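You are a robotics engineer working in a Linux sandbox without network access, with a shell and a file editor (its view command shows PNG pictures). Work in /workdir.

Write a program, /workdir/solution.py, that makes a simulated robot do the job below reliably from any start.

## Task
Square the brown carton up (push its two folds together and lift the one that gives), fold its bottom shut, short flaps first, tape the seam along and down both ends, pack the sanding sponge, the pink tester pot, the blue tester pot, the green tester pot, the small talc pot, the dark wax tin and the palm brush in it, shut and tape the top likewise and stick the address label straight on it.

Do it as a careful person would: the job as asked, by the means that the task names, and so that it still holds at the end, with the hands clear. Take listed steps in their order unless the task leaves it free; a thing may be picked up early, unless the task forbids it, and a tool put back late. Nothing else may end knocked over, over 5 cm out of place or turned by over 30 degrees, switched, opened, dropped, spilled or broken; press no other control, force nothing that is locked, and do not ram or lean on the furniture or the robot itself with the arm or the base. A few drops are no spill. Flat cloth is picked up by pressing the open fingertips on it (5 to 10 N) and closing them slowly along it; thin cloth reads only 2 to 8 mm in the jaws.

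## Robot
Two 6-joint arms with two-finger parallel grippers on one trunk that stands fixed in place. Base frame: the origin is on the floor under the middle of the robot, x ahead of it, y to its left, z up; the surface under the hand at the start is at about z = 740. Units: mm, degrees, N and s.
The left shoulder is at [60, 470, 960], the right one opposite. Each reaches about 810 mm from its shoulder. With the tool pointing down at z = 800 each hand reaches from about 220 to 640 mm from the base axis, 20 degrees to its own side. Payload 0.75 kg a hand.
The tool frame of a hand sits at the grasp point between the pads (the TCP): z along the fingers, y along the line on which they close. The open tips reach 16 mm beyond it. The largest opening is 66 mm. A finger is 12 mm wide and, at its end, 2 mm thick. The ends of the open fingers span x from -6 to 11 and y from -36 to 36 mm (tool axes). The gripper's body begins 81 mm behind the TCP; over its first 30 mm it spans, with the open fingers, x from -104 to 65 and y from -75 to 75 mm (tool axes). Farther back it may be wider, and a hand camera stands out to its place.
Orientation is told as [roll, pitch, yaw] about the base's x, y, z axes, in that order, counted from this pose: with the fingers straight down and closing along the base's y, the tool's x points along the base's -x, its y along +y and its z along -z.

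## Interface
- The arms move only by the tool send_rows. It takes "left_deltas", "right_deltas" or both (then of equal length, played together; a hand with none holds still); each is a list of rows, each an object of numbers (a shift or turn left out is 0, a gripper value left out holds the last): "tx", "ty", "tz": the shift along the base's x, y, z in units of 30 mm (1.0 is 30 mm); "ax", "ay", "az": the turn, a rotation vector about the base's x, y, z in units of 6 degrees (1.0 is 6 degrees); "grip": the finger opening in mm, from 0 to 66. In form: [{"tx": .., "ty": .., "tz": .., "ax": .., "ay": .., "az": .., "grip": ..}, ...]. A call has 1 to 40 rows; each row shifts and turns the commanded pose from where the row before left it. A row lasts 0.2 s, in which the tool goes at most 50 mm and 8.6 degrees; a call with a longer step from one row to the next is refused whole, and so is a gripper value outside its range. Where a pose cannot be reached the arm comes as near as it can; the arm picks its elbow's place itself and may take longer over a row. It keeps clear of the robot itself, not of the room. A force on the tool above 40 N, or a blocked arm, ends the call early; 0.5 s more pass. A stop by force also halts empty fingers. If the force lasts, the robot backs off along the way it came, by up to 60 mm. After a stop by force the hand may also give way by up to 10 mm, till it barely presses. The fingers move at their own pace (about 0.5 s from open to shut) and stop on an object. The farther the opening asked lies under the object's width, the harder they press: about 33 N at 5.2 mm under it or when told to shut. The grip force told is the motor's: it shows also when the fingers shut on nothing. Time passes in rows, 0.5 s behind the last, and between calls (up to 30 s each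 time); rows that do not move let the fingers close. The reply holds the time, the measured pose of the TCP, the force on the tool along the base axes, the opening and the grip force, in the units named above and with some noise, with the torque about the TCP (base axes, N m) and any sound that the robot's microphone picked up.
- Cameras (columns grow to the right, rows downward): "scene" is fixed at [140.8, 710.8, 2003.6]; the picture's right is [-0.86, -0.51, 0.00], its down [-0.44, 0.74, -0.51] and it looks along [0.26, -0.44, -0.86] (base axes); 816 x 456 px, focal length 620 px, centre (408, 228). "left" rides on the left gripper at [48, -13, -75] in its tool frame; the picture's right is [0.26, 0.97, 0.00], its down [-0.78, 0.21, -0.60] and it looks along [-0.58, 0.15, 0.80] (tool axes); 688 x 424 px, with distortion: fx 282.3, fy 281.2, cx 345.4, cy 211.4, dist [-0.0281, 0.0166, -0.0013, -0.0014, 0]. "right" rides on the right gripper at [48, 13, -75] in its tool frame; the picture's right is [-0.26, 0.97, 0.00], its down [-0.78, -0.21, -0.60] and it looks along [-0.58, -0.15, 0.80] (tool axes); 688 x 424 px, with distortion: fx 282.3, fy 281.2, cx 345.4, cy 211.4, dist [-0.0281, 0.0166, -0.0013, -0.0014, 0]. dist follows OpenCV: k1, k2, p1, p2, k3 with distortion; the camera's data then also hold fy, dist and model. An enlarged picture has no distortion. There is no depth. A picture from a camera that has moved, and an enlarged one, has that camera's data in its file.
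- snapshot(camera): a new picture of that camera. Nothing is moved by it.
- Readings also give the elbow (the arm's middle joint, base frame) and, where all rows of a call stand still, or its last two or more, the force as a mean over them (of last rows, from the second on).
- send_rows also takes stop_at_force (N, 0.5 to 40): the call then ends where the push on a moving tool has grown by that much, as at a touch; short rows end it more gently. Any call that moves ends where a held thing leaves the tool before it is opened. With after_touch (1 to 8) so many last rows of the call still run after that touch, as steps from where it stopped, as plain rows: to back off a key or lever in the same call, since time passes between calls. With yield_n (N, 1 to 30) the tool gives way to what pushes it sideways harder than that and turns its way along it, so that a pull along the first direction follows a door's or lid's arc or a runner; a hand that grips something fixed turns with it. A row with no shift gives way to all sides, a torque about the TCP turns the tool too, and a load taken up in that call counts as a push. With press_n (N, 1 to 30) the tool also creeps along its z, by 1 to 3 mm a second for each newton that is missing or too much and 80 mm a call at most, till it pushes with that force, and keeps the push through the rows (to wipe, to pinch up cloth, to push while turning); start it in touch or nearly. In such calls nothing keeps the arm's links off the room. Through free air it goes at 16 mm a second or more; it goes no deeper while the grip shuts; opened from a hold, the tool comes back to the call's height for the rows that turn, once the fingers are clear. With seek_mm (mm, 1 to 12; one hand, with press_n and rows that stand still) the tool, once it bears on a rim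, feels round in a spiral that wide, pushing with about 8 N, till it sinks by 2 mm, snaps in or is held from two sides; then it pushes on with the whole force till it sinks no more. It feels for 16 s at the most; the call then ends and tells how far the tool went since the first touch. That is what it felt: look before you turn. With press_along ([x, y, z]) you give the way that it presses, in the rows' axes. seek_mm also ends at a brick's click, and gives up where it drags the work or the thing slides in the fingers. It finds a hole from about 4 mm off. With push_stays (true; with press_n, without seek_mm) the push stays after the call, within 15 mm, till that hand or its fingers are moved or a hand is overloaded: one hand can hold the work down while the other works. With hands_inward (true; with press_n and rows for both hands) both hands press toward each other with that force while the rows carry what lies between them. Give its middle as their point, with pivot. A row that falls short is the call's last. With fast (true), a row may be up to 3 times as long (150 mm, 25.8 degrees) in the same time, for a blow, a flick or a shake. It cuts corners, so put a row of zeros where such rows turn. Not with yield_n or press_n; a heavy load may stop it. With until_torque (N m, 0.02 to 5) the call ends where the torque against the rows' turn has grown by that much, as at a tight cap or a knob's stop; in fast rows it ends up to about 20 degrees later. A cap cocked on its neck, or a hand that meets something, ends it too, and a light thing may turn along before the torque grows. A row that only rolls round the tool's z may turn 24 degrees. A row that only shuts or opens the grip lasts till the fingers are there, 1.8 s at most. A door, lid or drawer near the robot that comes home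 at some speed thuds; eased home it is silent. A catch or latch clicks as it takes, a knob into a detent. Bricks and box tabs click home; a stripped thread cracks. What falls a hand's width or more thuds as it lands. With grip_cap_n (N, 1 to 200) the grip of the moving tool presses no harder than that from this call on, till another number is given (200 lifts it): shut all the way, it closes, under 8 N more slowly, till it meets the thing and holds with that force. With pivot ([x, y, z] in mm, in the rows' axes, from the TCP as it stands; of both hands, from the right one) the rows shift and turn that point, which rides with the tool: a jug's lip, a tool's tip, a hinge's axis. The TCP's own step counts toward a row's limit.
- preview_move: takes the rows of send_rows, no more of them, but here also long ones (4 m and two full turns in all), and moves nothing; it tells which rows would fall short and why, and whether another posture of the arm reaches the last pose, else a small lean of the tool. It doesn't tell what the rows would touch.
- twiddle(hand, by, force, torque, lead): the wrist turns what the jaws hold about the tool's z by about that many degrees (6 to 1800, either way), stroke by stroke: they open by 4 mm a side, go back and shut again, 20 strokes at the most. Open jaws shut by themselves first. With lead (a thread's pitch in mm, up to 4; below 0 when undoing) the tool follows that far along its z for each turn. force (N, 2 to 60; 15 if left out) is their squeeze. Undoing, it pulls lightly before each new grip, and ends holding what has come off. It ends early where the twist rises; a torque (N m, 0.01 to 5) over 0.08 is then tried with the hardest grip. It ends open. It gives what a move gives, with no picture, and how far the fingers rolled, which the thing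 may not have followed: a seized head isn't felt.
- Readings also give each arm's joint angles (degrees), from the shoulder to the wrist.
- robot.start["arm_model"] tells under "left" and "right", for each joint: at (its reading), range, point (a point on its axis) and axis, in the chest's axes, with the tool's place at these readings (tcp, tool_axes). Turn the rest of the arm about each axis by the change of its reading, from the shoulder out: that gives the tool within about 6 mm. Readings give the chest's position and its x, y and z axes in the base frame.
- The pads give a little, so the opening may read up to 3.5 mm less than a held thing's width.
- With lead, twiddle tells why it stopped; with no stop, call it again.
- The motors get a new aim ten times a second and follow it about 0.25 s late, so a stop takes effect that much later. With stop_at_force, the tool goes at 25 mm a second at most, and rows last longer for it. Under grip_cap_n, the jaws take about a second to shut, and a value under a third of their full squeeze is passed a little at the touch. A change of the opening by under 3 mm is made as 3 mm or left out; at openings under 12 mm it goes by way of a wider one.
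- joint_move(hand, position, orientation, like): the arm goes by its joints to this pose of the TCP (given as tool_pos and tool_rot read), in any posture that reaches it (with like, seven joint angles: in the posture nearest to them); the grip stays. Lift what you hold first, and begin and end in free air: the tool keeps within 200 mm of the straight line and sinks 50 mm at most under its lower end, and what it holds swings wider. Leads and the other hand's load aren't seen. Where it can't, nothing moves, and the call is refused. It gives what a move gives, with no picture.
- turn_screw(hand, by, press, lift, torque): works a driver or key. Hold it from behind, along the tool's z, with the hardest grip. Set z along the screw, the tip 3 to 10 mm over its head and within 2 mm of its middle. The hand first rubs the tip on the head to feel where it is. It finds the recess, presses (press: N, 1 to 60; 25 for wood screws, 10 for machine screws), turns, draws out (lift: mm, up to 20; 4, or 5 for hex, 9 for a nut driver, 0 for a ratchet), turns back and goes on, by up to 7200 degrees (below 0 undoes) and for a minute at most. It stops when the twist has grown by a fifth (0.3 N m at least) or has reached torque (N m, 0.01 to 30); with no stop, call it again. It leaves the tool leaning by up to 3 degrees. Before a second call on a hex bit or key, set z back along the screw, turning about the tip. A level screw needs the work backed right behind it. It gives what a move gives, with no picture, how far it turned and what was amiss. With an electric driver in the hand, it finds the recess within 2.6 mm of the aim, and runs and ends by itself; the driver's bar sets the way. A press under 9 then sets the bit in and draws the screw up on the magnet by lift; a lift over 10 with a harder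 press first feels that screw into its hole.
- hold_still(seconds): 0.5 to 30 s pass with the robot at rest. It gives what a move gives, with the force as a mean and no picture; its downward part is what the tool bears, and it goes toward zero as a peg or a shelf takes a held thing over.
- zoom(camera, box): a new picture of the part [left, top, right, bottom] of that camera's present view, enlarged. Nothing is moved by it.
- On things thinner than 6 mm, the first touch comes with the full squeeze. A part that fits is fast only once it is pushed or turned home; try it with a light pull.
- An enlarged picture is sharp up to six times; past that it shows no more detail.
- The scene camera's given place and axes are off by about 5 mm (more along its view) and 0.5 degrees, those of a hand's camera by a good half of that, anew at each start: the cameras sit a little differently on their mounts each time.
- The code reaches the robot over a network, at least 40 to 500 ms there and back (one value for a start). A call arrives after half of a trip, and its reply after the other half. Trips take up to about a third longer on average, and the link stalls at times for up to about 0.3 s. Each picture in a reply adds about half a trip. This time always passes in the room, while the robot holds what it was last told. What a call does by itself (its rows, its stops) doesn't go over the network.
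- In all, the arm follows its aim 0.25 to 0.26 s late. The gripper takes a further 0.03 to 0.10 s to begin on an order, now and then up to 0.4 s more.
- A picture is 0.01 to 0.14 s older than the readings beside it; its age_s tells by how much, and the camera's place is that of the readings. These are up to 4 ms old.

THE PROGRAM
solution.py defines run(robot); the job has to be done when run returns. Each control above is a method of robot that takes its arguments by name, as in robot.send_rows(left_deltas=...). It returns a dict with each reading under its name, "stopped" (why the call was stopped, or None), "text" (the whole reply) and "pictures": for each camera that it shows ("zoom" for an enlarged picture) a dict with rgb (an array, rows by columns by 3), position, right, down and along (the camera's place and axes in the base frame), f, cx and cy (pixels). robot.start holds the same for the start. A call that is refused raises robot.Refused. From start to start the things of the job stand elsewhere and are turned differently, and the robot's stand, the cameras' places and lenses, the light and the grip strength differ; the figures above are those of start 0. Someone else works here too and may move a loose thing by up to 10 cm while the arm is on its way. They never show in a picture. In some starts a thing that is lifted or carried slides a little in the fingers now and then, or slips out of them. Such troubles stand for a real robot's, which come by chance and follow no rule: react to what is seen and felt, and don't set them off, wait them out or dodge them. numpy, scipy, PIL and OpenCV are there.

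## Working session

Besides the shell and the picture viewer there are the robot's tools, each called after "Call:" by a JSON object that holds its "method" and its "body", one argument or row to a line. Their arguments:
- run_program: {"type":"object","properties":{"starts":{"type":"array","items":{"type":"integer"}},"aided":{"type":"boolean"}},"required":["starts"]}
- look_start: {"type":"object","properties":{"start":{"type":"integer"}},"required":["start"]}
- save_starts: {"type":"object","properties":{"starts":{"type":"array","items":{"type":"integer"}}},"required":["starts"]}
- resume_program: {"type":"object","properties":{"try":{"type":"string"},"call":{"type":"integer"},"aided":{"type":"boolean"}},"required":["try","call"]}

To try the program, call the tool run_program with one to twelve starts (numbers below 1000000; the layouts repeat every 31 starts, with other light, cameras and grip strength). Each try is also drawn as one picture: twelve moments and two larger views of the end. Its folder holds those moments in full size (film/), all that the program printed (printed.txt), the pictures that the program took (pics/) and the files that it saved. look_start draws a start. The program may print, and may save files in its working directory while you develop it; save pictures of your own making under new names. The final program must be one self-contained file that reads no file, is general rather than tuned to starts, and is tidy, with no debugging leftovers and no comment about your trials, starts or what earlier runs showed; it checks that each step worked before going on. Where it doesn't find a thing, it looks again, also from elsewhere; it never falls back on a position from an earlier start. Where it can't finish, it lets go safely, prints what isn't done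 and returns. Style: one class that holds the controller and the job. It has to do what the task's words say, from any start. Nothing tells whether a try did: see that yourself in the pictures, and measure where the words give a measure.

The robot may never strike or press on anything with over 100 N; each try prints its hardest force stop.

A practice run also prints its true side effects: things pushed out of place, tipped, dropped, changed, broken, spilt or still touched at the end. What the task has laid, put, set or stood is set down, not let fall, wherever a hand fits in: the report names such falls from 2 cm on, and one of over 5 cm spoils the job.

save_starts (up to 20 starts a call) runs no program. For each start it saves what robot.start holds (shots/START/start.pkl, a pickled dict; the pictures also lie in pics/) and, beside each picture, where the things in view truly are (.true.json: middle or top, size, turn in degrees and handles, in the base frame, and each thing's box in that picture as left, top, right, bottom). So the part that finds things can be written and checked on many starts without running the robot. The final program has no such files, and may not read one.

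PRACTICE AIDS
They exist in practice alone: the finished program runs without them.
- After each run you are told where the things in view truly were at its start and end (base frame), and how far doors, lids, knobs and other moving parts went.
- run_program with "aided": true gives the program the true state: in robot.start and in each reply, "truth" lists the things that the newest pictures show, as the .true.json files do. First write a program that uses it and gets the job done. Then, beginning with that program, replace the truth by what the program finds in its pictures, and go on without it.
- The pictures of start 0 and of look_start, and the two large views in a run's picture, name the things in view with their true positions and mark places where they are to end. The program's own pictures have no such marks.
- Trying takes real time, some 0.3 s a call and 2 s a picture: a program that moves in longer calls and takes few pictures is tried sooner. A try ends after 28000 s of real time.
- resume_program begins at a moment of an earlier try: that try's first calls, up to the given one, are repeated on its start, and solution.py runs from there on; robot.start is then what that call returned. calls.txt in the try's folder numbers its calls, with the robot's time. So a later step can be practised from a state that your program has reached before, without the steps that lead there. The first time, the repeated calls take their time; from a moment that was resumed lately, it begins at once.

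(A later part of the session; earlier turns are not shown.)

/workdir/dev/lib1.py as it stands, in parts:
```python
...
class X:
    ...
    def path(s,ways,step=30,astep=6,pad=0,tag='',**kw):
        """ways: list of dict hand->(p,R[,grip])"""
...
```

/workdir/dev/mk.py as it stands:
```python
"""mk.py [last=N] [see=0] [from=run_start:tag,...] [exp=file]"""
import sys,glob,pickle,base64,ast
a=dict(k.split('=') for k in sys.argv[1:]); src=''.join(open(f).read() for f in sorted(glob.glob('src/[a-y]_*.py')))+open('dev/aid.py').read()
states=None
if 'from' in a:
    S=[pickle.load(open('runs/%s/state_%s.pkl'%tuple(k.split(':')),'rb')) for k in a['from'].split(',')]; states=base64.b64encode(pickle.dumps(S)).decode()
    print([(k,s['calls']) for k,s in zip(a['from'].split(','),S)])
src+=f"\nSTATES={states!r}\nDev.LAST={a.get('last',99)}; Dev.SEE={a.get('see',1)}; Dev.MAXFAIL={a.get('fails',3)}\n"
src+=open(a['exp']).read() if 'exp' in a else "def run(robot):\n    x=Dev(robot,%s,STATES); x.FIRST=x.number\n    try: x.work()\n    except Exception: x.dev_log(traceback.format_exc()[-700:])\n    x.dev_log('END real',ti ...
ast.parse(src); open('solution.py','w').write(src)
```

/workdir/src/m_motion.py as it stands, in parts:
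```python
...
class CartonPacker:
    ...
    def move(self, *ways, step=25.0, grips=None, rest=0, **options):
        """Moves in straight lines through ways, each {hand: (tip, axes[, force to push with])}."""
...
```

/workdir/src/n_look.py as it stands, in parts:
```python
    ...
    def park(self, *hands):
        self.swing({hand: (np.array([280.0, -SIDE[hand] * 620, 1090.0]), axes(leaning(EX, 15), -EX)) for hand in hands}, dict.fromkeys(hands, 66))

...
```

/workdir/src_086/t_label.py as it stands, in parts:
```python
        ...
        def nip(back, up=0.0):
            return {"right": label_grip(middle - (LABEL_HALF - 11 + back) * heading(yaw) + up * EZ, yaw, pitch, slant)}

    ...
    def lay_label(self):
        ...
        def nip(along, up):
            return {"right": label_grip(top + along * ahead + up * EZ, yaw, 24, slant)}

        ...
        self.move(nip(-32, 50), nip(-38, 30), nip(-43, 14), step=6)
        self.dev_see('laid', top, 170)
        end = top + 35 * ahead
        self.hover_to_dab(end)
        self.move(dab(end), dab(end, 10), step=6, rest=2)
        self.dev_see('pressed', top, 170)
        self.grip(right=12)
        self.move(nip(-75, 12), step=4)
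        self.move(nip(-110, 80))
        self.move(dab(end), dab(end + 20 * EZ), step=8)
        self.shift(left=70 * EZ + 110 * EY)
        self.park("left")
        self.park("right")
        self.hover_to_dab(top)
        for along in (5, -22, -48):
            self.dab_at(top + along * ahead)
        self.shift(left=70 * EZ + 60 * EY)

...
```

View /workdir/tmp/m.png

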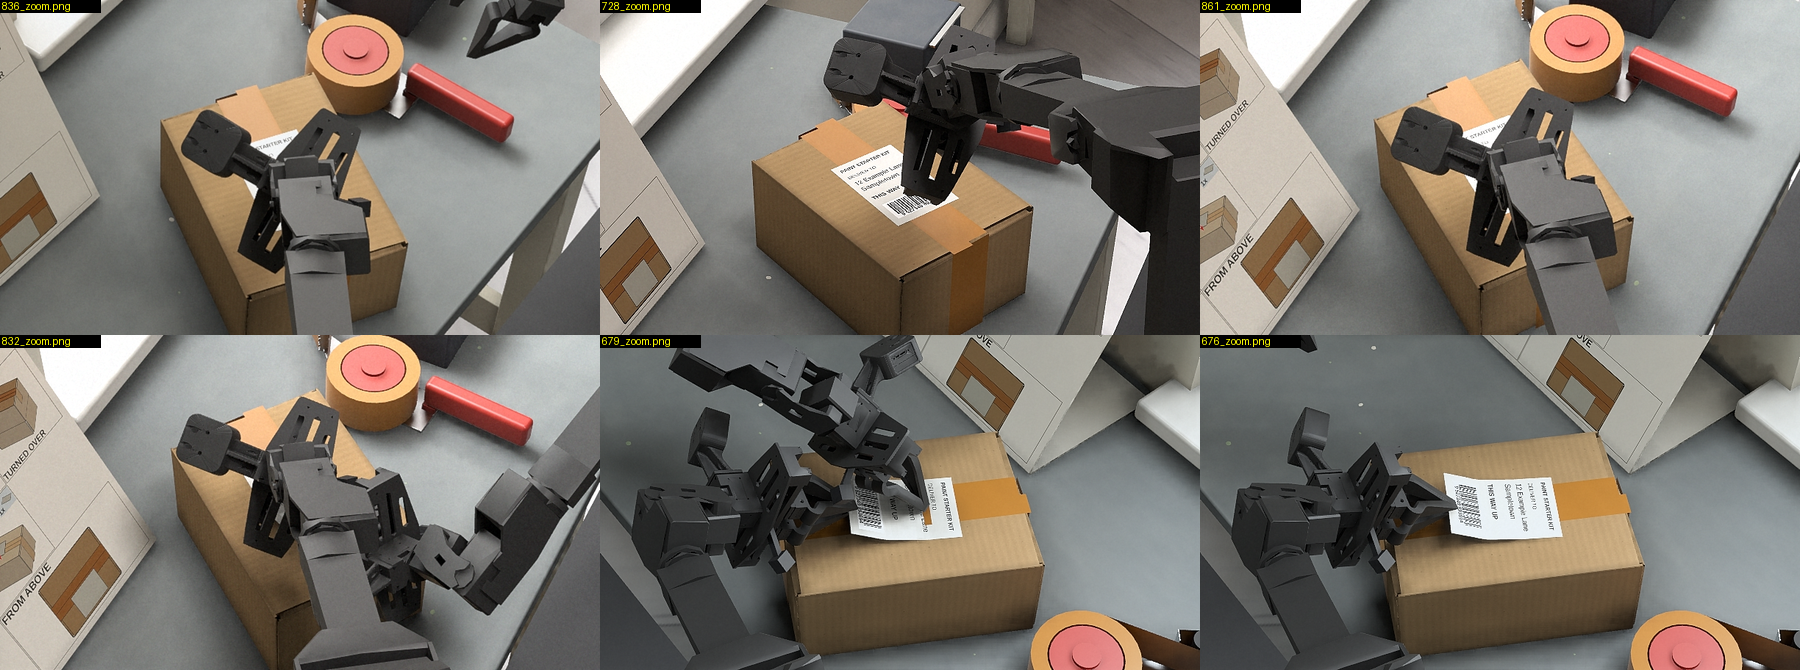

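```bash
cd /workdir; cat > tmp/e.py <<'E'
import sys; sys.path.insert(0,'dev'); from ed import *
sub('t','self.move(nip(-110, 80))','self.move(nip(-105, 35))')
sub('t','''        self.park("left")
        self.park("right")''','''        self.park("left")
        self.move(nip(-110, 80))
        self.park("right")''')
E
python3 tmp/e.py; python3 dev/mk.py see=4 fails=5 sec=2150
```

```text
(no output)
```

Call:
{"method": "run_program", "body": {
  "starts": [7,38,69,2,40,17,50,34,44,10,35,39],
  "aided": true
}}

```text
start 7: the program ran to its end; ended at 638 s after 331 calls; force stops 2, the hardest at 40 N; side effects: none; picture: runs/087_start7/film.png
truly, at the start (base frame, mm): brown carton middle [371.0, 202.0, 742.0], turned -94.0 degrees; sanding sponge middle [535.0, 405.0, 752.0], turned -87.0 degrees; brown carton inside top [321.0, 205.0, 828.0], turned -94.0 degrees; pink tester pot middle [354.0, 465.0, 762.0], turned 104.0 degrees; blue tester pot middle [241.0, 502.0, 762.0], turned -40.0 degrees; green tester pot middle [378.0, 378.0, 762.0], turned 2.0 degrees; small talc pot middle [474.0, 561.0, 762.0], turned 125.0 degrees; dark wax tin middle [358.0, 582.0, 753.0], turned 3.0 degrees; palm brush middle [260.0, 388.0, 761.0], turned -84.0 degrees; address label middle [472.0, -310.0, 815.0], turned -90.0 degrees; brown carton back bottom flap middle [261.0, 39.0, 752.0], turned to 0.0 degrees (shut 90.0, open 0.0); brown carton back wall middle [360.0, 32.0, 752.0], turned to 178.0 degrees (shut 90.0, open 0.0); brown carton back top flap middle [458.0, 26.0, 752.0], turned to 0.0 degrees (shut 90.0, open 0.0); brown carton front bottom flap middle [272.0, 209.0, 742.0], turned to 0.0 degrees (shut 90.0, open 0.0);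 brown carton left bottom flap middle [279.0, 243.0, 749.0], turned to 0.0 degrees (shut 90.0, open 0.0); brown carton left wall middle [373.0, 237.0, 749.0], turned to 2.0 degrees (shut 90.0, open 0.0)
truly, at the end (base frame, mm): brown carton middle [352.0, -42.0, 881.0], turned -20.0 degrees; sanding sponge middle [452.0, 431.0, 752.0], turned -54.0 degrees; brown carton inside top [382.0, 39.0, 931.0], turned -20.0 degrees; pink tester pot middle [354.0, 465.0, 762.0], turned 104.0 degrees; blue tester pot middle [241.0, 502.0, 762.0], turned -40.0 degrees; green tester pot middle [285.0, 626.0, 762.0], turned -89.0 degrees; small talc pot middle [474.0, 561.0, 762.0], turned 125.0 degrees; dark wax tin middle [358.0, 582.0, 753.0], turned 3.0 degrees; palm brush middle [260.0, 388.0, 761.0], turned -84.0 degrees; address label middle [473.0, -310.0, 815.0], turned -90.0 degrees; brown carton right bottom flap middle [456.0, 12.0, 932.0], turned to 91.9 degrees (shut 90.0, open 0.0); brown carton right wall middle [497.0, -3.0, 881.0], turned to 89.8 degrees (shut 90.0, open 0.0); brown carton left bottom flap middle [308.0, 66.0, 931.0], turned to 92.7 degrees (shut 90.0, open 0.0); brown carton left wall middle [268.0, 82.0, 881.0], turned to 89.8 degrees (shut 90.0, open 0.0); brown carton front bottom flap middle [367.0, -2.0, 937.0], turned to 90.3 degrees (shut 90.0, open 0.0); brown carton back bottom flap middle [398.0, 80.0, 938.0], turned to 88.5 degrees (shut 90.0, open 0.0)
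truly, parts that move: brown carton back bottom flap turns from 90 (shut) to 0 (open) degrees: 0 at the start, -1.4 to 90.5 on the way, 88.5 at the end; brown carton back wall turns from 90 (shut) to 0 (open) degrees: 178 at the start, 45 to 178 on the way, 90.2 at the end; brown carton back top flap turns from 90 (shut) to 0 (open) degrees: 0 at the start, 0 to 0.1 on the way, 0.1 at the end; brown carton front bottom flap turns from 90 (shut) to 0 (open) degrees: 0 at the start, -1.5 to 90.5 on the way, 90.3 at the end; brown carton left bottom flap turns from 90 (shut) to 0 (open) degrees: 0 at the start, -19.7 to 152 on the way, 92.7 at the end; brown carton left wall turns from 90 (shut) to 0 (open) degrees: 2 at the start, 2 to 135 on the way, 89.8 at the end; brown carton left top flap turns from 90 (shut) to 0 (open) degrees: 0 at the start, 0 to 0 on the way, 0 at the end; brown carton front top flap turns from 90 (shut) to 0 (open) degrees: 0 at the start, 0 to 1 on the way, 1 at the end
Trouble: an arm cannot get there
Trouble: an arm cannot get there
Trouble: an arm cannot get there
Trouble: an arm cannot get there
Trouble: an arm cannot get there

start 38: the program did not end by itself; ended at 1130 s after 543 calls; force stops 0; side effects: kit brush is still touched; kit brush does not stay where it was left; picture: runs/087_start38/film.png
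truly, at the start (base frame, mm): brown carton middle [371.0, 202.0, 742.0], turned -94.0 degrees; sanding sponge middle [535.0, 405.0, 752.0], turned -87.0 degrees; brown carton inside top [321.0, 205.0, 828.0], turned -94.0 degrees; pink tester pot middle [354.0, 465.0, 762.0], turned 104.0 degrees; blue tester pot middle [241.0, 502.0, 762.0], turned -40.0 degrees; green tester pot middle [378.0, 378.0, 762.0], turned 2.0 degrees; small talc pot middle [474.0, 561.0, 762.0], turned 125.0 degrees; dark wax tin middle [358.0, 582.0, 753.0], turned 3.0 degrees; palm brush middle [260.0, 388.0, 761.0], turned -84.0 degrees; address label middle [472.0, -310.0, 815.0], turned -90.0 degrees; brown carton back bottom flap middle [261.0, 39.0, 752.0], turned to 0.0 degrees (shut 90.0, open 0.0); brown carton back wall middle [360.0, 32.0, 752.0], turned to 178.0 degrees (shut 90.0, open 0.0); brown carton front bottom flap middle [272.0, 209.0, 742.0], turned to 0.0 degrees (shut 90.0, open 0.0); brown carton back top flap middle [458.0, 26.0, 752.0], turned to 0.0 degrees (shut 90.0, open 0.0); brown carton left bottom flap middle [279.0, 243.0, 749.0], turned to 0.0 degrees (shut 90.0, open 0.0); brown carton left wall middle [373.0, 237.0, 749.0], turned to 2.0 degrees (shut 90.0, open 0.0)
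truly, at the end (base frame, mm): brown carton middle [461.0, 25.0, 797.0], turned -95.0 degrees; sanding sponge middle [330.0, -58.0, 760.0], turned 0.0 degrees; brown carton inside top [374.0, 32.0, 748.0], turned -95.0 degrees; pink tester pot middle [313.0, 16.0, 765.0], turned 108.0 degrees; blue tester pot middle [427.0, 6.0, 767.0], turned 101.0 degrees; green tester pot middle [377.0, 8.0, 767.0], turned 49.0 degrees; small talc pot middle [349.0, 48.0, 767.0], turned 115.0 degrees; dark wax tin middle [420.0, -62.0, 760.0], turned -179.0 degrees; palm brush middle [401.0, 57.0, 828.0], turned -42.0 degrees; address label middle [472.0, -310.0, 815.0], turned -90.0 degrees; brown carton front top flap middle [475.0, 24.0, 894.0], turned to -18.9 degrees (shut 90.0, open 0.0); brown carton left wall middle [384.0, 150.0, 797.0], turned to 87.7 degrees (shut 90.0, open 0.0); brown carton front bottom flap middle [418.0, 29.0, 742.0], turned to 90.0 degrees (shut 90.0, open 0.0); brown carton left bottom flap middle [382.0, 107.0, 745.0], turned to 89.7 degrees (shut 90.0, open 0.0); brown carton back wall middle [287.0, 33.0, 797.0], turned to 92.3 degrees (shut 90.0, open 0.0); brown carton back bottom flap middle [330.0, 29.0, 742.0], turned to 90.0 degrees (shut 90.0, open 0.0)
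truly, parts that move: brown carton back bottom flap turns from 90 (shut) to 0 (open) degrees: 0 at the start, -1.4 to 90.4 on the way, 90 at the end; brown carton back wall turns from 90 (shut) to 0 (open) degrees: 178 at the start, 45 to 178 on the way, 92.3 at the end; brown carton front bottom flap turns from 90 (shut) to 0 (open) degrees: 0 at the start, -1.4 to 90.3 on the way, 90 at the end; brown carton back top flap turns from 90 (shut) to 0 (open) degrees: 0 at the start, -35 to 0.9 on the way, -16.8 at the end; brown carton left bottom flap turns from 90 (shut) to 0 (open) degrees: 0 at the start, -20.7 to 149.6 on the way, 89.7 at the end; brown carton left wall turns from 90 (shut) to 0 (open) degrees: 2 at the start, 2 to 135 on the way, 87.7 at the end; brown carton left top flap turns from 90 (shut) to 0 (open) degrees: 0 at the start, -48.6 to 0 on the way, -24.2 at the end; brown carton right wall turns from 90 (shut) to 0 (open) degrees: 2 at the start, 2 to 135 on the way, 87.7 at the end
Trouble: a short flap has sprung up again
Trouble: the tape has not taken
WATCHDOG

start 69: the program ran to its end; ended at 788 s after 380 calls; force stops 0; side effects: none; picture: runs/087_start69/film.png
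truly, at the start (base frame, mm): brown carton middle [371.0, 202.0, 742.0], turned -94.0 degrees; sanding sponge middle [535.0, 405.0, 752.0], turned -87.0 degrees; brown carton inside top [321.0, 205.0, 828.0], turned -94.0 degrees; pink tester pot middle [354.0, 465.0, 762.0], turned 104.0 degrees; blue tester pot middle [241.0, 502.0, 762.0], turned -40.0 degrees; green tester pot middle [378.0, 378.0, 762.0], turned 2.0 degrees; small talc pot middle [474.0, 561.0, 762.0], turned 125.0 degrees; dark wax tin middle [358.0, 582.0, 753.0], turned 3.0 degrees; palm brush middle [260.0, 388.0, 761.0], turned -84.0 degrees; address label middle [472.0, -310.0, 815.0], turned -90.0 degrees; brown carton back bottom flap middle [261.0, 39.0, 752.0], turned to 0.0 degrees (shut 90.0, open 0.0); brown carton back wall middle [360.0, 32.0, 752.0], turned to 178.0 degrees (shut 90.0, open 0.0); brown carton front bottom flap middle [272.0, 209.0, 742.0], turned to 0.0 degrees (shut 90.0, open 0.0); brown carton back top flap middle [458.0, 26.0, 752.0], turned to 0.0 degrees (shut 90.0, open 0.0); brown carton left bottom flap middle [279.0, 243.0, 749.0], turned to 0.0 degrees (shut 90.0, open 0.0); brown carton left wall middle [373.0, 237.0, 749.0], turned to 2.0 degrees (shut 90.0, open 0.0)
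truly, at the end (base frame, mm): brown carton middle [337.0, -36.0, 881.0], turned -22.0 degrees; sanding sponge middle [457.0, 455.0, 752.0], turned -55.0 degrees; brown carton inside top [370.0, 44.0, 931.0], turned -22.0 degrees; pink tester pot middle [354.0, 465.0, 762.0], turned 104.0 degrees; blue tester pot middle [241.0, 502.0, 762.0], turned -40.0 degrees; green tester pot middle [347.0, 384.0, 762.0], turned 32.0 degrees; small talc pot middle [474.0, 561.0, 762.0], turned 125.0 degrees; dark wax tin middle [358.0, 582.0, 753.0], turned 3.0 degrees; palm brush middle [260.0, 388.0, 761.0], turned -84.0 degrees; address label middle [472.0, -310.0, 815.0], turned -90.0 degrees; brown carton right bottom flap middle [446.0, 15.0, 930.0], turned to 94.4 degrees (shut 90.0, open 0.0); brown carton right wall middle [486.0, -2.0, 881.0], turned to 87.7 degrees (shut 90.0, open 0.0); brown carton left bottom flap middle [299.0, 71.0, 932.0], turned to 91.3 degrees (shut 90.0, open 0.0); brown carton left wall middle [259.0, 89.0, 881.0], turned to 87.7 degrees (shut 90.0, open 0.0); brown carton front bottom flap middle [353.0, 4.0, 937.0], turned to 90.3 degrees (shut 90.0, open 0.0); brown carton back bottom flap middle [392.0, 83.0, 937.0], turned to 90.4 degrees (shut 90.0, open 0.0)
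truly, parts that move: brown carton back bottom flap turns from 90 (shut) to 0 (open) degrees: 0 at the start, -19.7 to 90.4 on the way, 90.4 at the end; brown carton back wall turns from 90 (shut) to 0 (open) degrees: 178 at the start, 45 to 178 on the way, 92.3 at the end; brown carton front bottom flap turns from 90 (shut) to 0 (open) degrees: 0 at the start, -19 to 90.4 on the way, 90.3 at the end; brown carton back top flap turns from 90 (shut) to 0 (open) degrees: 0 at the start, 0 to 0 on the way, 0 at the end; brown carton left bottom flap turns from 90 (shut) to 0 (open) degrees: 0 at the start, -19.6 to 149.7 on the way, 91.3 at the end; brown carton left wall turns from 90 (shut) to 0 (open) degrees: 2 at the start, 2 to 135 on the way, 87.7 at the end; brown carton left top flap turns from 90 (shut) to 0 (open) degrees: 0 at the start, 0 to 0 on the way, 0 at the end; brown carton front top flap turns from 90 (shut) to 0 (open) degrees: 0 at the start, 0 to 0.8 on the way, 0.8 at the end
Trouble: an arm cannot get there
Trouble: an arm cannot get there
Trouble: an arm cannot get there
Trouble: an arm cannot get there
Trouble: an arm cannot get there

start 2: the program did not end by itself; ended at 1019 s after 498 calls; force stops 0; side effects: kit carton back bottom is still touched; kit gun is still touched; picture: runs/087_start2/film.png
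truly, at the start (base frame, mm): sanding sponge middle [457.0, 213.0, 752.0], turned -90.0 degrees; brown carton inside top [296.0, -11.0, 828.0], turned -78.0 degrees; pink tester pot middle [493.0, 315.0, 762.0], turned 3.0 degrees; blue tester pot middle [390.0, 388.0, 762.0], turned 19.0 degrees; green tester pot middle [321.0, 226.0, 762.0], turned -157.0 degrees; small talc pot middle [267.0, 342.0, 762.0], turned 26.0 degrees; dark wax tin middle [239.0, 204.0, 753.0], turned 149.0 degrees; palm brush middle [394.0, 311.0, 761.0], turned 150.0 degrees; address label middle [451.0, -512.0, 815.0], turned -91.0 degrees; brown carton left wall middle [337.0, 33.0, 749.0], turned to 2.0 degrees (shut 90.0, open 0.0); brown carton left top flap middle [430.0, 53.0, 749.0], turned to 0.0 degrees (shut 90.0, open 0.0); brown carton left bottom flap middle [244.0, 14.0, 749.0], turned to 0.0 degrees (shut 90.0, open 0.0); brown carton front top flap middle [441.0, 19.0, 742.0], turned to 0.0 degrees (shut 90.0, open 0.0); brown carton front bottom flap middle [247.0, -21.0, 742.0], turned to 0.0 degrees (shut 90.0, open 0.0); cross rail middle [362.0, 474.0, 746.0], turned 0.0 degrees; brown carton back wall middle [379.0, -167.0, 752.0], turned to 178.0 degrees (shut 90.0, open 0.0)
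truly, at the end (base frame, mm): brown carton middle [296.0, -147.0, 881.0], turned -34.0 degrees; sanding sponge middle [473.0, 420.0, 752.0], turned -61.0 degrees; brown carton inside top [345.0, -75.0, 931.0], turned -34.0 degrees; pink tester pot middle [493.0, 315.0, 762.0], turned 3.0 degrees; blue tester pot middle [390.0, 388.0, 762.0], turned 19.0 degrees; green tester pot middle [368.0, 251.0, 762.0], turned 166.0 degrees; small talc pot middle [267.0, 342.0, 762.0], turned 26.0 degrees; dark wax tin middle [239.0, 204.0, 753.0], turned 149.0 degrees; palm brush middle [394.0, 311.0, 761.0], turned 150.0 degrees; address label middle [451.0, -512.0, 815.0], turned -91.0 degrees; brown carton back bottom flap middle [373.0, -42.0, 937.0], turned to 90.4 degrees (shut 90.0, open 0.0); brown carton back wall middle [397.0, -6.0, 881.0], turned to 91.6 degrees (shut 90.0, open 0.0); red tape gun middle [186.0, 33.0, 1132.0], turned -32.0 degrees; brown carton right bottom flap middle [412.0, -120.0, 931.0], turned to 92.9 degrees (shut 90.0, open 0.0); brown carton left bottom flap middle [281.0, -33.0, 932.0], turned to 91.3 degrees (shut 90.0, open 0.0); brown carton front bottom flap middle [320.0, -111.0, 937.0], turned to 90.3 degrees (shut 90.0, open 0.0)
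truly, parts that move: brown carton left wall turns from 90 (shut) to 0 (open) degrees: 2 at the start, 2 to 135 on the way, 88.4 at the end; brown carton left top flap turns from 90 (shut) to 0 (open) degrees: 0 at the start, 0 to 0 on the way, 0 at the end; brown carton left bottom flap turns from 90 (shut) to 0 (open) degrees: 0 at the start, -19.2 to 146.4 on the way, 91.3 at the end; brown carton front top flap turns from 90 (shut) to 0 (open) degrees: 0 at the start, 0 to 0 on the way, 0 at the end; brown carton front bottom flap turns from 90 (shut) to 0 (open) degrees: 0 at the start, -1.5 to 90.5 on the way, 90.3 at the end; brown carton back wall turns from 90 (shut) to 0 (open) degrees: 178 at the start, 45 to 178 on the way, 91.6 at the end; brown carton back bottom flap turns from 90 (shut) to 0 (open) degrees: 0 at the start, -1.4 to 90.5 on the way, 90.4 at the end; brown carton right bottom flap turns from 90 (shut) to 0 (open) degrees: -0 at the start, -18.1 to 152.3 on the way, 92.9 at the end
Trouble: the tape has not taken
Trouble: the tape has not taken
Trouble: the long flaps are not down
Trouble: the tape has not taken
WATCHDOG

start 40: the program did not end by itself; ended at 1088 s after 575 calls; force stops 2, the hardest at 41 N; side effects: kit gun is still touched; picture: runs/087_start40/film.png
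truly, at the start (base frame, mm): brown carton middle [427.0, 141.0, 742.0], turned -87.0 degrees; sanding sponge middle [427.0, 377.0, 752.0], turned 69.0 degrees; brown carton inside top [377.0, 139.0, 828.0], turned -87.0 degrees; pink tester pot middle [332.0, 340.0, 762.0], turned -96.0 degrees; blue tester pot middle [435.0, 478.0, 762.0], turned 137.0 degrees; green tester pot middle [331.0, 558.0, 762.0], turned 155.0 degrees; small talc pot middle [517.0, 519.0, 762.0], turned -69.0 degrees; dark wax tin middle [302.0, 414.0, 753.0], turned -56.0 degrees; palm brush middle [270.0, 278.0, 761.0], turned 70.0 degrees; address label middle [518.0, -369.0, 815.0], turned -87.0 degrees; brown carton back bottom flap middle [337.0, -34.0, 752.0], turned to 0.0 degrees (shut 90.0, open 0.0); brown carton front bottom flap middle [328.0, 136.0, 742.0], turned to 0.0 degrees (shut 90.0, open 0.0); brown carton back wall middle [436.0, -28.0, 752.0], turned to 178.0 degrees (shut 90.0, open 0.0); brown carton left bottom flap middle [330.0, 171.0, 749.0], turned to 0.0 degrees (shut 90.0, open 0.0); brown carton left wall middle [425.0, 176.0, 749.0], turned to 2.0 degrees (shut 90.0, open 0.0); brown carton back top flap middle [534.0, -23.0, 752.0], turned to 0.0 degrees (shut 90.0, open 0.0)
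truly, at the end (base frame, mm): brown carton middle [458.0, 81.0, 797.0], turned -27.0 degrees; green tester pot middle [444.0, 1.0, 767.0], turned -132.0 degrees; address label middle [518.0, -369.0, 815.0], turned -87.0 degrees; brown carton front top flap middle [439.0, 43.0, 853.0], turned to 90.3 degrees (shut 90.0, open 0.0); red tape gun middle [490.0, -29.0, 1015.0], turned -31.0 degrees; brown carton left top flap middle [352.0, 39.0, 848.0], turned to 92.0 degrees (shut 90.0, open 0.0); brown carton back top flap middle [405.0, -38.0, 853.0], turned to 90.4 degrees (shut 90.0, open 0.0); brown carton right top flap middle [492.0, -35.0, 846.0], turned to 94.4 degrees (shut 90.0, open 0.0); brown carton left wall middle [313.0, 57.0, 797.0], turned to 87.7 degrees (shut 90.0, open 0.0); brown carton right wall middle [531.0, -53.0, 797.0], turned to 87.7 degrees (shut 90.0, open 0.0); brown carton right bottom flap middle [491.0, -34.0, 745.0], turned to 89.8 degrees (shut 90.0, open 0.0); carton leaflet middle [735.0, 327.0, 873.0], turned -94.0 degrees
truly, parts that move: brown carton back bottom flap turns from 90 (shut) to 0 (open) degrees: 0 at the start, -1.5 to 90.4 on the way, 90 at the end; brown carton front bottom flap turns from 90 (shut) to 0 (open) degrees: 0 at the start, -1.3 to 90.4 on the way, 89.9 at the end; brown carton back wall turns from 90 (shut) to 0 (open) degrees: 178 at the start, 45 to 178 on the way, 92.3 at the end; brown carton left bottom flap turns from 90 (shut) to 0 (open) degrees: 0 at the start, -17.5 to 156.6 on the way, 89.8 at the end; brown carton left wall turns from 90 (shut) to 0 (open) degrees: 2 at the start, 2 to 135 on the way, 87.7 at the end; brown carton back top flap turns from 90 (shut) to 0 (open) degrees: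 0 at the start, -35.1 to 90.5 on the way, 90.4 at the end; brown carton front top flap turns from 90 (shut) to 0 (open) degrees: 0 at the start, -38.7 to 90.3 on the way, 90.3 at the end; brown carton left top flap turns from 90 (shut) to 0 (open) degrees: 0 at the start, -48.2 to 150.3 on the way, 92 at the end
Trouble: stopped in row 8 (left hand): the force 
Trouble: the small talc pot is not in the hand
WATCHDOG

start 17: the program did not end by itself; ended at 1170 s after 515 calls; force stops 0; side effects: kit carton back top is still touched; kit carton front top is still touched; picture: runs/087_start17/film.png
truly, at the start (base frame, mm): sanding sponge middle [512.0, 402.0, 752.0], turned -141.0 degrees; brown carton inside top [269.0, 94.0, 828.0], turned -83.0 degrees; pink tester pot middle [420.0, 455.0, 762.0], turned 82.0 degrees; blue tester pot middle [312.0, 289.0, 762.0], turned -4.0 degrees; green tester pot middle [352.0, 456.0, 762.0], turned -107.0 degrees; small talc pot middle [246.0, 490.0, 762.0], turned -108.0 degrees; dark wax tin middle [409.0, 298.0, 753.0], turned -128.0 degrees; palm brush middle [277.0, 366.0, 761.0], turned 101.0 degrees; address label middle [487.0, -414.0, 815.0], turned -87.0 degrees; brown carton back wall middle [338.0, -69.0, 752.0], turned to 178.0 degrees (shut 90.0, open 0.0); brown carton front bottom flap middle [220.0, 88.0, 742.0], turned to 0.0 degrees (shut 90.0, open 0.0); brown carton left wall middle [314.0, 135.0, 749.0], turned to 2.0 degrees (shut 90.0, open 0.0); brown carton back bottom flap middle [240.0, -81.0, 752.0], turned to 0.0 degrees (shut 90.0, open 0.0); brown carton left bottom flap middle [220.0, 123.0, 749.0], turned to 0.0 degrees (shut 90.0, open 0.0); brown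 carton front top flap middle [416.0, 112.0, 742.0], turned to 0.0 degrees (shut 90.0, open 0.0); brown carton left top flap middle [408.0, 146.0, 749.0], turned to 0.0 degrees (shut 90.0, open 0.0)
truly, at the end (base frame, mm): brown carton middle [490.0, 21.0, 797.0], turned -30.0 degrees; sanding sponge middle [513.0, -134.0, 760.0], turned 67.0 degrees; pink tester pot middle [434.0, -118.0, 766.0], turned 89.0 degrees; blue tester pot middle [490.0, -8.0, 765.0], turned -17.0 degrees; green tester pot middle [479.0, -51.0, 768.0], turned -22.0 degrees; small talc pot middle [430.0, -70.0, 765.0], turned 108.0 degrees; dark wax tin middle [550.0, -47.0, 760.0], turned 174.0 degrees; palm brush middle [450.0, -14.0, 765.0], turned -176.0 degrees; address label middle [487.0, -414.0, 815.0], turned -87.0 degrees; brown carton back top flap middle [431.0, -95.0, 853.0], turned to 90.3 degrees (shut 90.0, open 0.0); brown carton front top flap middle [490.0, 21.0, 896.0], turned to 0.1 degrees (shut 90.0, open 0.0); brown carton right top flap middle [517.0, -96.0, 849.0], turned to 90.2 degrees (shut 90.0, open 0.0); brown carton back wall middle [410.0, -133.0, 797.0], turned to 92.2 degrees (shut 90.0, open 0.0); brown carton left top flap middle [382.0, -16.0, 849.0], turned to 90.7 degrees (shut 90.0, open 0.0); brown carton right wall middle [556.0, -116.0, 797.0], turned to 87.8 degrees (shut 90.0, open 0.0); brown carton back bottom flap middle [431.0, -95.0, 742.0], turned to 90.0 degrees (shut 90.0, open 0.0)
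truly, parts that move: brown carton back wall turns from 90 (shut) to 0 (open) degrees: 178 at the start, 45 to 178 on the way, 92.2 at the end; brown carton front bottom flap turns from 90 (shut) to 0 (open) degrees: 0 at the start, -1.4 to 90.4 on the way, 89.9 at the end; brown carton left wall turns from 90 (shut) to 0 (open) degrees: 2 at the start, 2 to 135 on the way, 87.8 at the end; brown carton back bottom flap turns from 90 (shut) to 0 (open) degrees: 0 at the start, -1.4 to 90.3 on the way, 90 at the end; brown carton left bottom flap turns from 90 (shut) to 0 (open) degrees: 0 at the start, -19.5 to 149.6 on the way, 89.7 at the end; brown carton front top flap turns from 90 (shut) to 0 (open) degrees: 0 at the start, -39.8 to 1.1 on the way, 0.1 at the end; brown carton left top flap turns from 90 (shut) to 0 (open) degrees: 0 at the start, -48 to 148.7 on the way, 90.7 at the end; brown carton back top flap turns from 90 (shut) to 0 (open) degrees: 0 at the start, -35 to 90.3 on the way, 90.3 at the end
Trouble: the carton has not stayed square
WATCHDOG

start 50: the program did not end by itself; ended at 1039 s after 543 calls; force stops 0; side effects: kit carton back top is still touched; kit carton front top is still touched; kit gun is still touched; picture: runs/087_start50/film.png
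truly, at the start (base frame, mm): brown carton middle [278.0, 81.0, 742.0], turned -74.0 degrees; sanding sponge middle [485.0, 250.0, 752.0], turned -97.0 degrees; brown carton inside top [230.0, 68.0, 828.0], turned -74.0 degrees; pink tester pot middle [224.0, 267.0, 762.0], turned 93.0 degrees; blue tester pot middle [309.0, 405.0, 762.0], turned 76.0 degrees; green tester pot middle [542.0, -65.0, 762.0], turned -38.0 degrees; small talc pot middle [223.0, 360.0, 762.0], turned -171.0 degrees; dark wax tin middle [324.0, 304.0, 753.0], turned 54.0 degrees; palm brush middle [411.0, 349.0, 761.0], turned -129.0 degrees; address label middle [401.0, -413.0, 815.0], turned -95.0 degrees; brown carton back top flap middle [420.0, -54.0, 752.0], turned to 0.0 degrees (shut 90.0, open 0.0); brown carton back wall middle [326.0, -82.0, 752.0], turned to 178.0 degrees (shut 90.0, open 0.0); brown carton front top flap middle [373.0, 109.0, 742.0], turned to 0.0 degrees (shut 90.0, open 0.0); brown carton left top flap middle [359.0, 142.0, 749.0], turned to 0.0 degrees (shut 90.0, open 0.0); brown carton left wall middle [268.0, 115.0, 749.0], turned to 2.0 degrees (shut 90.0, open 0.0); brown carton back bottom flap middle [231.0, -109.0, 752.0], turned to 0.0 degrees (shut 90.0, open 0.0)
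truly, at the end (base frame, mm): brown carton middle [480.0, 32.0, 797.0], turned -32.0 degrees; sanding sponge middle [487.0, -121.0, 760.0], turned -120.0 degrees; blue tester pot middle [477.0, -1.0, 765.0], turned 180.0 degrees; dark wax tin middle [533.0, -44.0, 760.0], turned -161.0 degrees; address label middle [401.0, -413.0, 815.0], turned -95.0 degrees; brown carton left top flap middle [370.0, 0.0, 848.0], turned to 91.1 degrees (shut 90.0, open 0.0); brown carton front top flap middle [457.0, -5.0, 853.0], turned to 90.3 degrees (shut 90.0, open 0.0); red tape gun middle [595.0, -143.0, 970.0], turned -3.0 degrees; brown carton back top flap middle [415.0, -82.0, 853.0], turned to 90.3 degrees (shut 90.0, open 0.0); brown carton left wall middle [333.0, 22.0, 797.0], turned to 87.7 degrees (shut 90.0, open 0.0); brown carton right top flap middle [501.0, -87.0, 848.0], turned to 91.2 degrees (shut 90.0, open 0.0); brown carton back wall middle [392.0, -118.0, 797.0], turned to 92.3 degrees (shut 90.0, open 0.0); brown carton right bottom flap middle [501.0, -87.0, 745.0], turned to 89.8 degrees (shut 90.0, open 0.0); brown carton right wall middle [539.0, -109.0, 797.0], turned to 87.7 degrees (shut 90.0, open 0.0); carton leaflet middle [639.0, 240.0, 873.0], turned -90.0 degrees; label feeder middle [427.0, -415.0, 777.0], turned -95.0 degrees
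truly, parts that move: brown carton back top flap turns from 90 (shut) to 0 (open) degrees: 0 at the start, -34.1 to 90.4 on the way, 90.3 at the end; brown carton back wall turns from 90 (shut) to 0 (open) degrees: 178 at the start, 45 to 178 on the way, 92.3 at the end; brown carton front top flap turns from 90 (shut) to 0 (open) degrees: 0 at the start, -39 to 90.3 on the way, 90.3 at the end; brown carton left top flap turns from 90 (shut) to 0 (open) degrees: 0 at the start, -46.4 to 149.4 on the way, 91.1 at the end; brown carton left wall turns from 90 (shut) to 0 (open) degrees: 2 at the start, 2 to 135 on the way, 87.7 at the end; brown carton back bottom flap turns from 90 (shut) to 0 (open) degrees: 0 at the start, -1.2 to 90.3 on the way, 90 at the end; brown carton left bottom flap turns from 90 (shut) to 0 (open) degrees: 0 at the start, -19.4 to 150.5 on the way, 89.8 at the end; brown carton front bottom flap turns from 90 (shut) to 0 (open) degrees: 0 at the start, -1.5 to 90.4 on the way, 89.9 at the end
WATCHDOG

start 34: the program did not end by itself; ended at 1102 s after 500 calls; force stops 0; side effects: none; picture: runs/087_start34/film.png
truly, at the start (base frame, mm): brown carton middle [418.0, 109.0, 742.0], turned -86.0 degrees; sanding sponge middle [488.0, 319.0, 752.0], turned -6.0 degrees; brown carton inside top [369.0, 105.0, 828.0], turned -86.0 degrees; pink tester pot middle [323.0, 517.0, 762.0], turned 64.0 degrees; blue tester pot middle [363.0, 295.0, 762.0], turned 177.0 degrees; green tester pot middle [240.0, 81.0, 762.0], turned 88.0 degrees; small talc pot middle [275.0, 312.0, 762.0], turned -33.0 degrees; dark wax tin middle [331.0, 414.0, 753.0], turned -13.0 degrees; palm brush middle [534.0, 477.0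, 761.0], turned 103.0 degrees; address label middle [471.0, -411.0, 815.0], turned -90.0 degrees; brown carton back bottom flap middle [333.0, -68.0, 752.0], turned to 0.0 degrees (shut 90.0, open 0.0); brown carton front bottom flap middle [320.0, 102.0, 742.0], turned to 0.0 degrees (shut 90.0, open 0.0); brown carton left bottom flap middle [321.0, 137.0, 749.0], turned to 0.0 degrees (shut 90.0, open 0.0); brown carton back wall middle [431.0, -60.0, 752.0], turned to 178.0 degrees (shut 90.0, open 0.0); brown carton left wall middle [415.0, 144.0, 749.0], turned to 2.0 degrees (shut 90.0, open 0.0); brown carton back top flap middle [530.0, -52.0, 752.0], turned to 0.0 degrees (shut 90.0, open 0.0)
truly, at the end (base frame, mm): brown carton middle [458.0, 18.0, 797.0], turned -94.0 degrees; sanding sponge middle [328.0, -69.0, 760.0], turned -177.0 degrees; pink tester pot middle [307.0, 7.0, 765.0], turned 62.0 degrees; green tester pot middle [380.0, -2.0, 768.0], turned 165.0 degrees; small talc pot middle [347.0, 35.0, 767.0], turned 6.0 degrees; dark wax tin middle [420.0, -66.0, 760.0], turned -178.0 degrees; palm brush middle [408.0, 38.0, 765.0], turned -16.0 degrees; address label middle [471.0, -411.0, 815.0], turned -90.0 degrees; brown carton right top flap middle [365.0, -58.0, 847.0], turned to 92.2 degrees (shut 90.0, open 0.0); brown carton back top flap middle [272.0, 24.0, 894.0], turned to -16.6 degrees (shut 90.0, open 0.0); brown carton left wall middle [379.0, 142.0, 797.0], turned to 87.7 degrees (shut 90.0, open 0.0); brown carton left top flap middle [378.0, 99.0, 849.0], turned to 90.7 degrees (shut 90.0, open 0.0); brown carton right wall middle [363.0, -101.0, 797.0], turned to 87.7 degrees (shut 90.0, open 0.0); brown carton front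 top flap middle [473.0, 17.0, 893.0], turned to -20.8 degrees (shut 90.0, open 0.0); carton leaflet middle [681.0, 276.0, 873.0], turned -91.0 degrees; brown carton left bottom flap middle [378.0, 99.0, 745.0], turned to 89.7 degrees (shut 90.0, open 0.0)
truly, parts that move: brown carton back bottom flap turns from 90 (shut) to 0 (open) degrees: 0 at the start, -0.9 to 90.3 on the way, 90 at the end; brown carton front bottom flap turns from 90 (shut) to 0 (open) degrees: 0 at the start, -1.1 to 90.5 on the way, 90 at the end; brown carton left bottom flap turns from 90 (shut) to 0 (open) degrees: 0 at the start, -19.4 to 151.8 on the way, 89.7 at the end; brown carton back wall turns from 90 (shut) to 0 (open) degrees: 178 at the start, 45 to 178 on the way, 92.3 at the end; brown carton left wall turns from 90 (shut) to 0 (open) degrees: 2 at the start, 2 to 135 on the way, 87.7 at the end; brown carton back top flap turns from 90 (shut) to 0 (open) degrees: 0 at the start, -34.7 to 0 on the way, -16.6 at the end; brown carton left top flap turns from 90 (shut) to 0 (open) degrees: 0 at the start, -47.8 to 148.7 on the way, 90.7 at the end; brown carton right bottom flap turns from 90 (shut) to 0 (open) degrees: -0 at the start, -19 to 149.8 on the way, 89.7 at the end
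Trouble: the blue tester pot is not in the hand
Trouble: the blue tester pot is not in the hand
WATCHDOG

start 44: the program did not end by itself; ended at 978 s after 524 calls; force stops 0; side effects: kit carton front top is still touched; kit gun is still touched; picture: runs/087_start44/film.png
truly, at the start (base frame, mm): brown carton middle [497.0, 155.0, 742.0], turned -90.0 degrees; sanding sponge middle [635.0, 355.0, 752.0], turned -87.0 degrees; brown carton inside top [447.0, 155.0, 828.0], turned -90.0 degrees; pink tester pot middle [465.0, 517.0, 762.0], turned -90.0 degrees; blue tester pot middle [392.0, 321.0, 762.0], turned -49.0 degrees; green tester pot middle [542.0, 340.0, 762.0], turned -78.0 degrees; small talc pot middle [397.0, 482.0, 762.0], turned 75.0 degrees; dark wax tin middle [477.0, 430.0, 753.0], turned -98.0 degrees; palm brush middle [585.0, 459.0, 761.0], turned -68.0 degrees; address label middle [572.0, -360.0, 815.0], turned -90.0 degrees; brown carton back bottom flap middle [398.0, -15.0, 752.0], turned to 0.0 degrees (shut 90.0, open 0.0); brown carton front bottom flap middle [398.0, 155.0, 742.0], turned to 0.0 degrees (shut 90.0, open 0.0); brown carton left bottom flap middle [402.0, 190.0, 749.0], turned to 0.0 degrees (shut 90.0, open 0.0); brown carton back wall middle [497.0, -15.0, 752.0], turned to 178.0 degrees (shut 90.0, open 0.0); brown carton left wall middle [497.0, 190.0, 749.0], turned to 2.0 degrees (shut 90.0, open 0.0); brown carton back top flap middle [596.0, -15.0, 752.0], turned to 0.0 degrees (shut 90.0, open 0.0)
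truly, at the end (base frame, mm): brown carton middle [453.0, 51.0, 797.0], turned -30.0 degrees; sanding sponge middle [474.0, -103.0, 760.0], turned -112.0 degrees; address label middle [572.0, -360.0, 815.0], turned -90.0 degrees; brown carton front top flap middle [432.0, 13.0, 853.0], turned to 90.3 degrees (shut 90.0, open 0.0); red tape gun middle [246.0, 75.0, 1042.0], turned -39.0 degrees; brown carton left top flap middle [345.0, 14.0, 848.0], turned to 90.8 degrees (shut 90.0, open 0.0); brown carton right top flap middle [481.0, -66.0, 848.0], turned to 90.9 degrees (shut 90.0, open 0.0); brown carton back top flap middle [394.0, -66.0, 853.0], turned to 90.0 degrees (shut 90.0, open 0.0); brown carton front bottom flap middle [432.0, 13.0, 742.0], turned to 90.0 degrees (shut 90.0, open 0.0); brown carton right wall middle [519.0, -87.0, 797.0], turned to 87.7 degrees (shut 90.0, open 0.0); brown carton left wall middle [307.0, 34.0, 797.0], turned to 87.7 degrees (shut 90.0, open 0.0); carton leaflet middle [789.0, 290.0, 873.0], turned -90.0 degrees; label feeder middle [598.0, -360.0, 777.0], turned -90.0 degrees
truly, parts that move: brown carton back bottom flap turns from 90 (shut) to 0 (open) degrees: 0 at the start, -1.1 to 90.3 on the way, 90 at the end; brown carton front bottom flap turns from 90 (shut) to 0 (open) degrees: 0 at the start, -1.1 to 90.3 on the way, 90 at the end; brown carton left bottom flap turns from 90 (shut) to 0 (open) degrees: 0 at the start, -17.9 to 148.3 on the way, 89.8 at the end; brown carton back wall turns from 90 (shut) to 0 (open) degrees: 178 at the start, 45 to 178 on the way, 92.3 at the end; brown carton left wall turns from 90 (shut) to 0 (open) degrees: 2 at the start, 2 to 135 on the way, 87.7 at the end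; brown carton back top flap turns from 90 (shut) to 0 (open) degrees: 0 at the start, -34.5 to 90.3 on the way, 90 at the end; brown carton left top flap turns from 90 (shut) to 0 (open) degrees: 0 at the start, -47.1 to 148.7 on the way, 90.8 at the end; brown carton right wall turns from 90 (shut) to 0 (open) degrees: 2 at the start, 2 to 135 on the way, 87.7 at the end
WATCHDOG

start 10: the program did not end by itself; ended at 1016 s after 506 calls; force stops 0; side effects: kit carton front top is still touched; kit gun is still touched; picture: runs/087_start10/film.png
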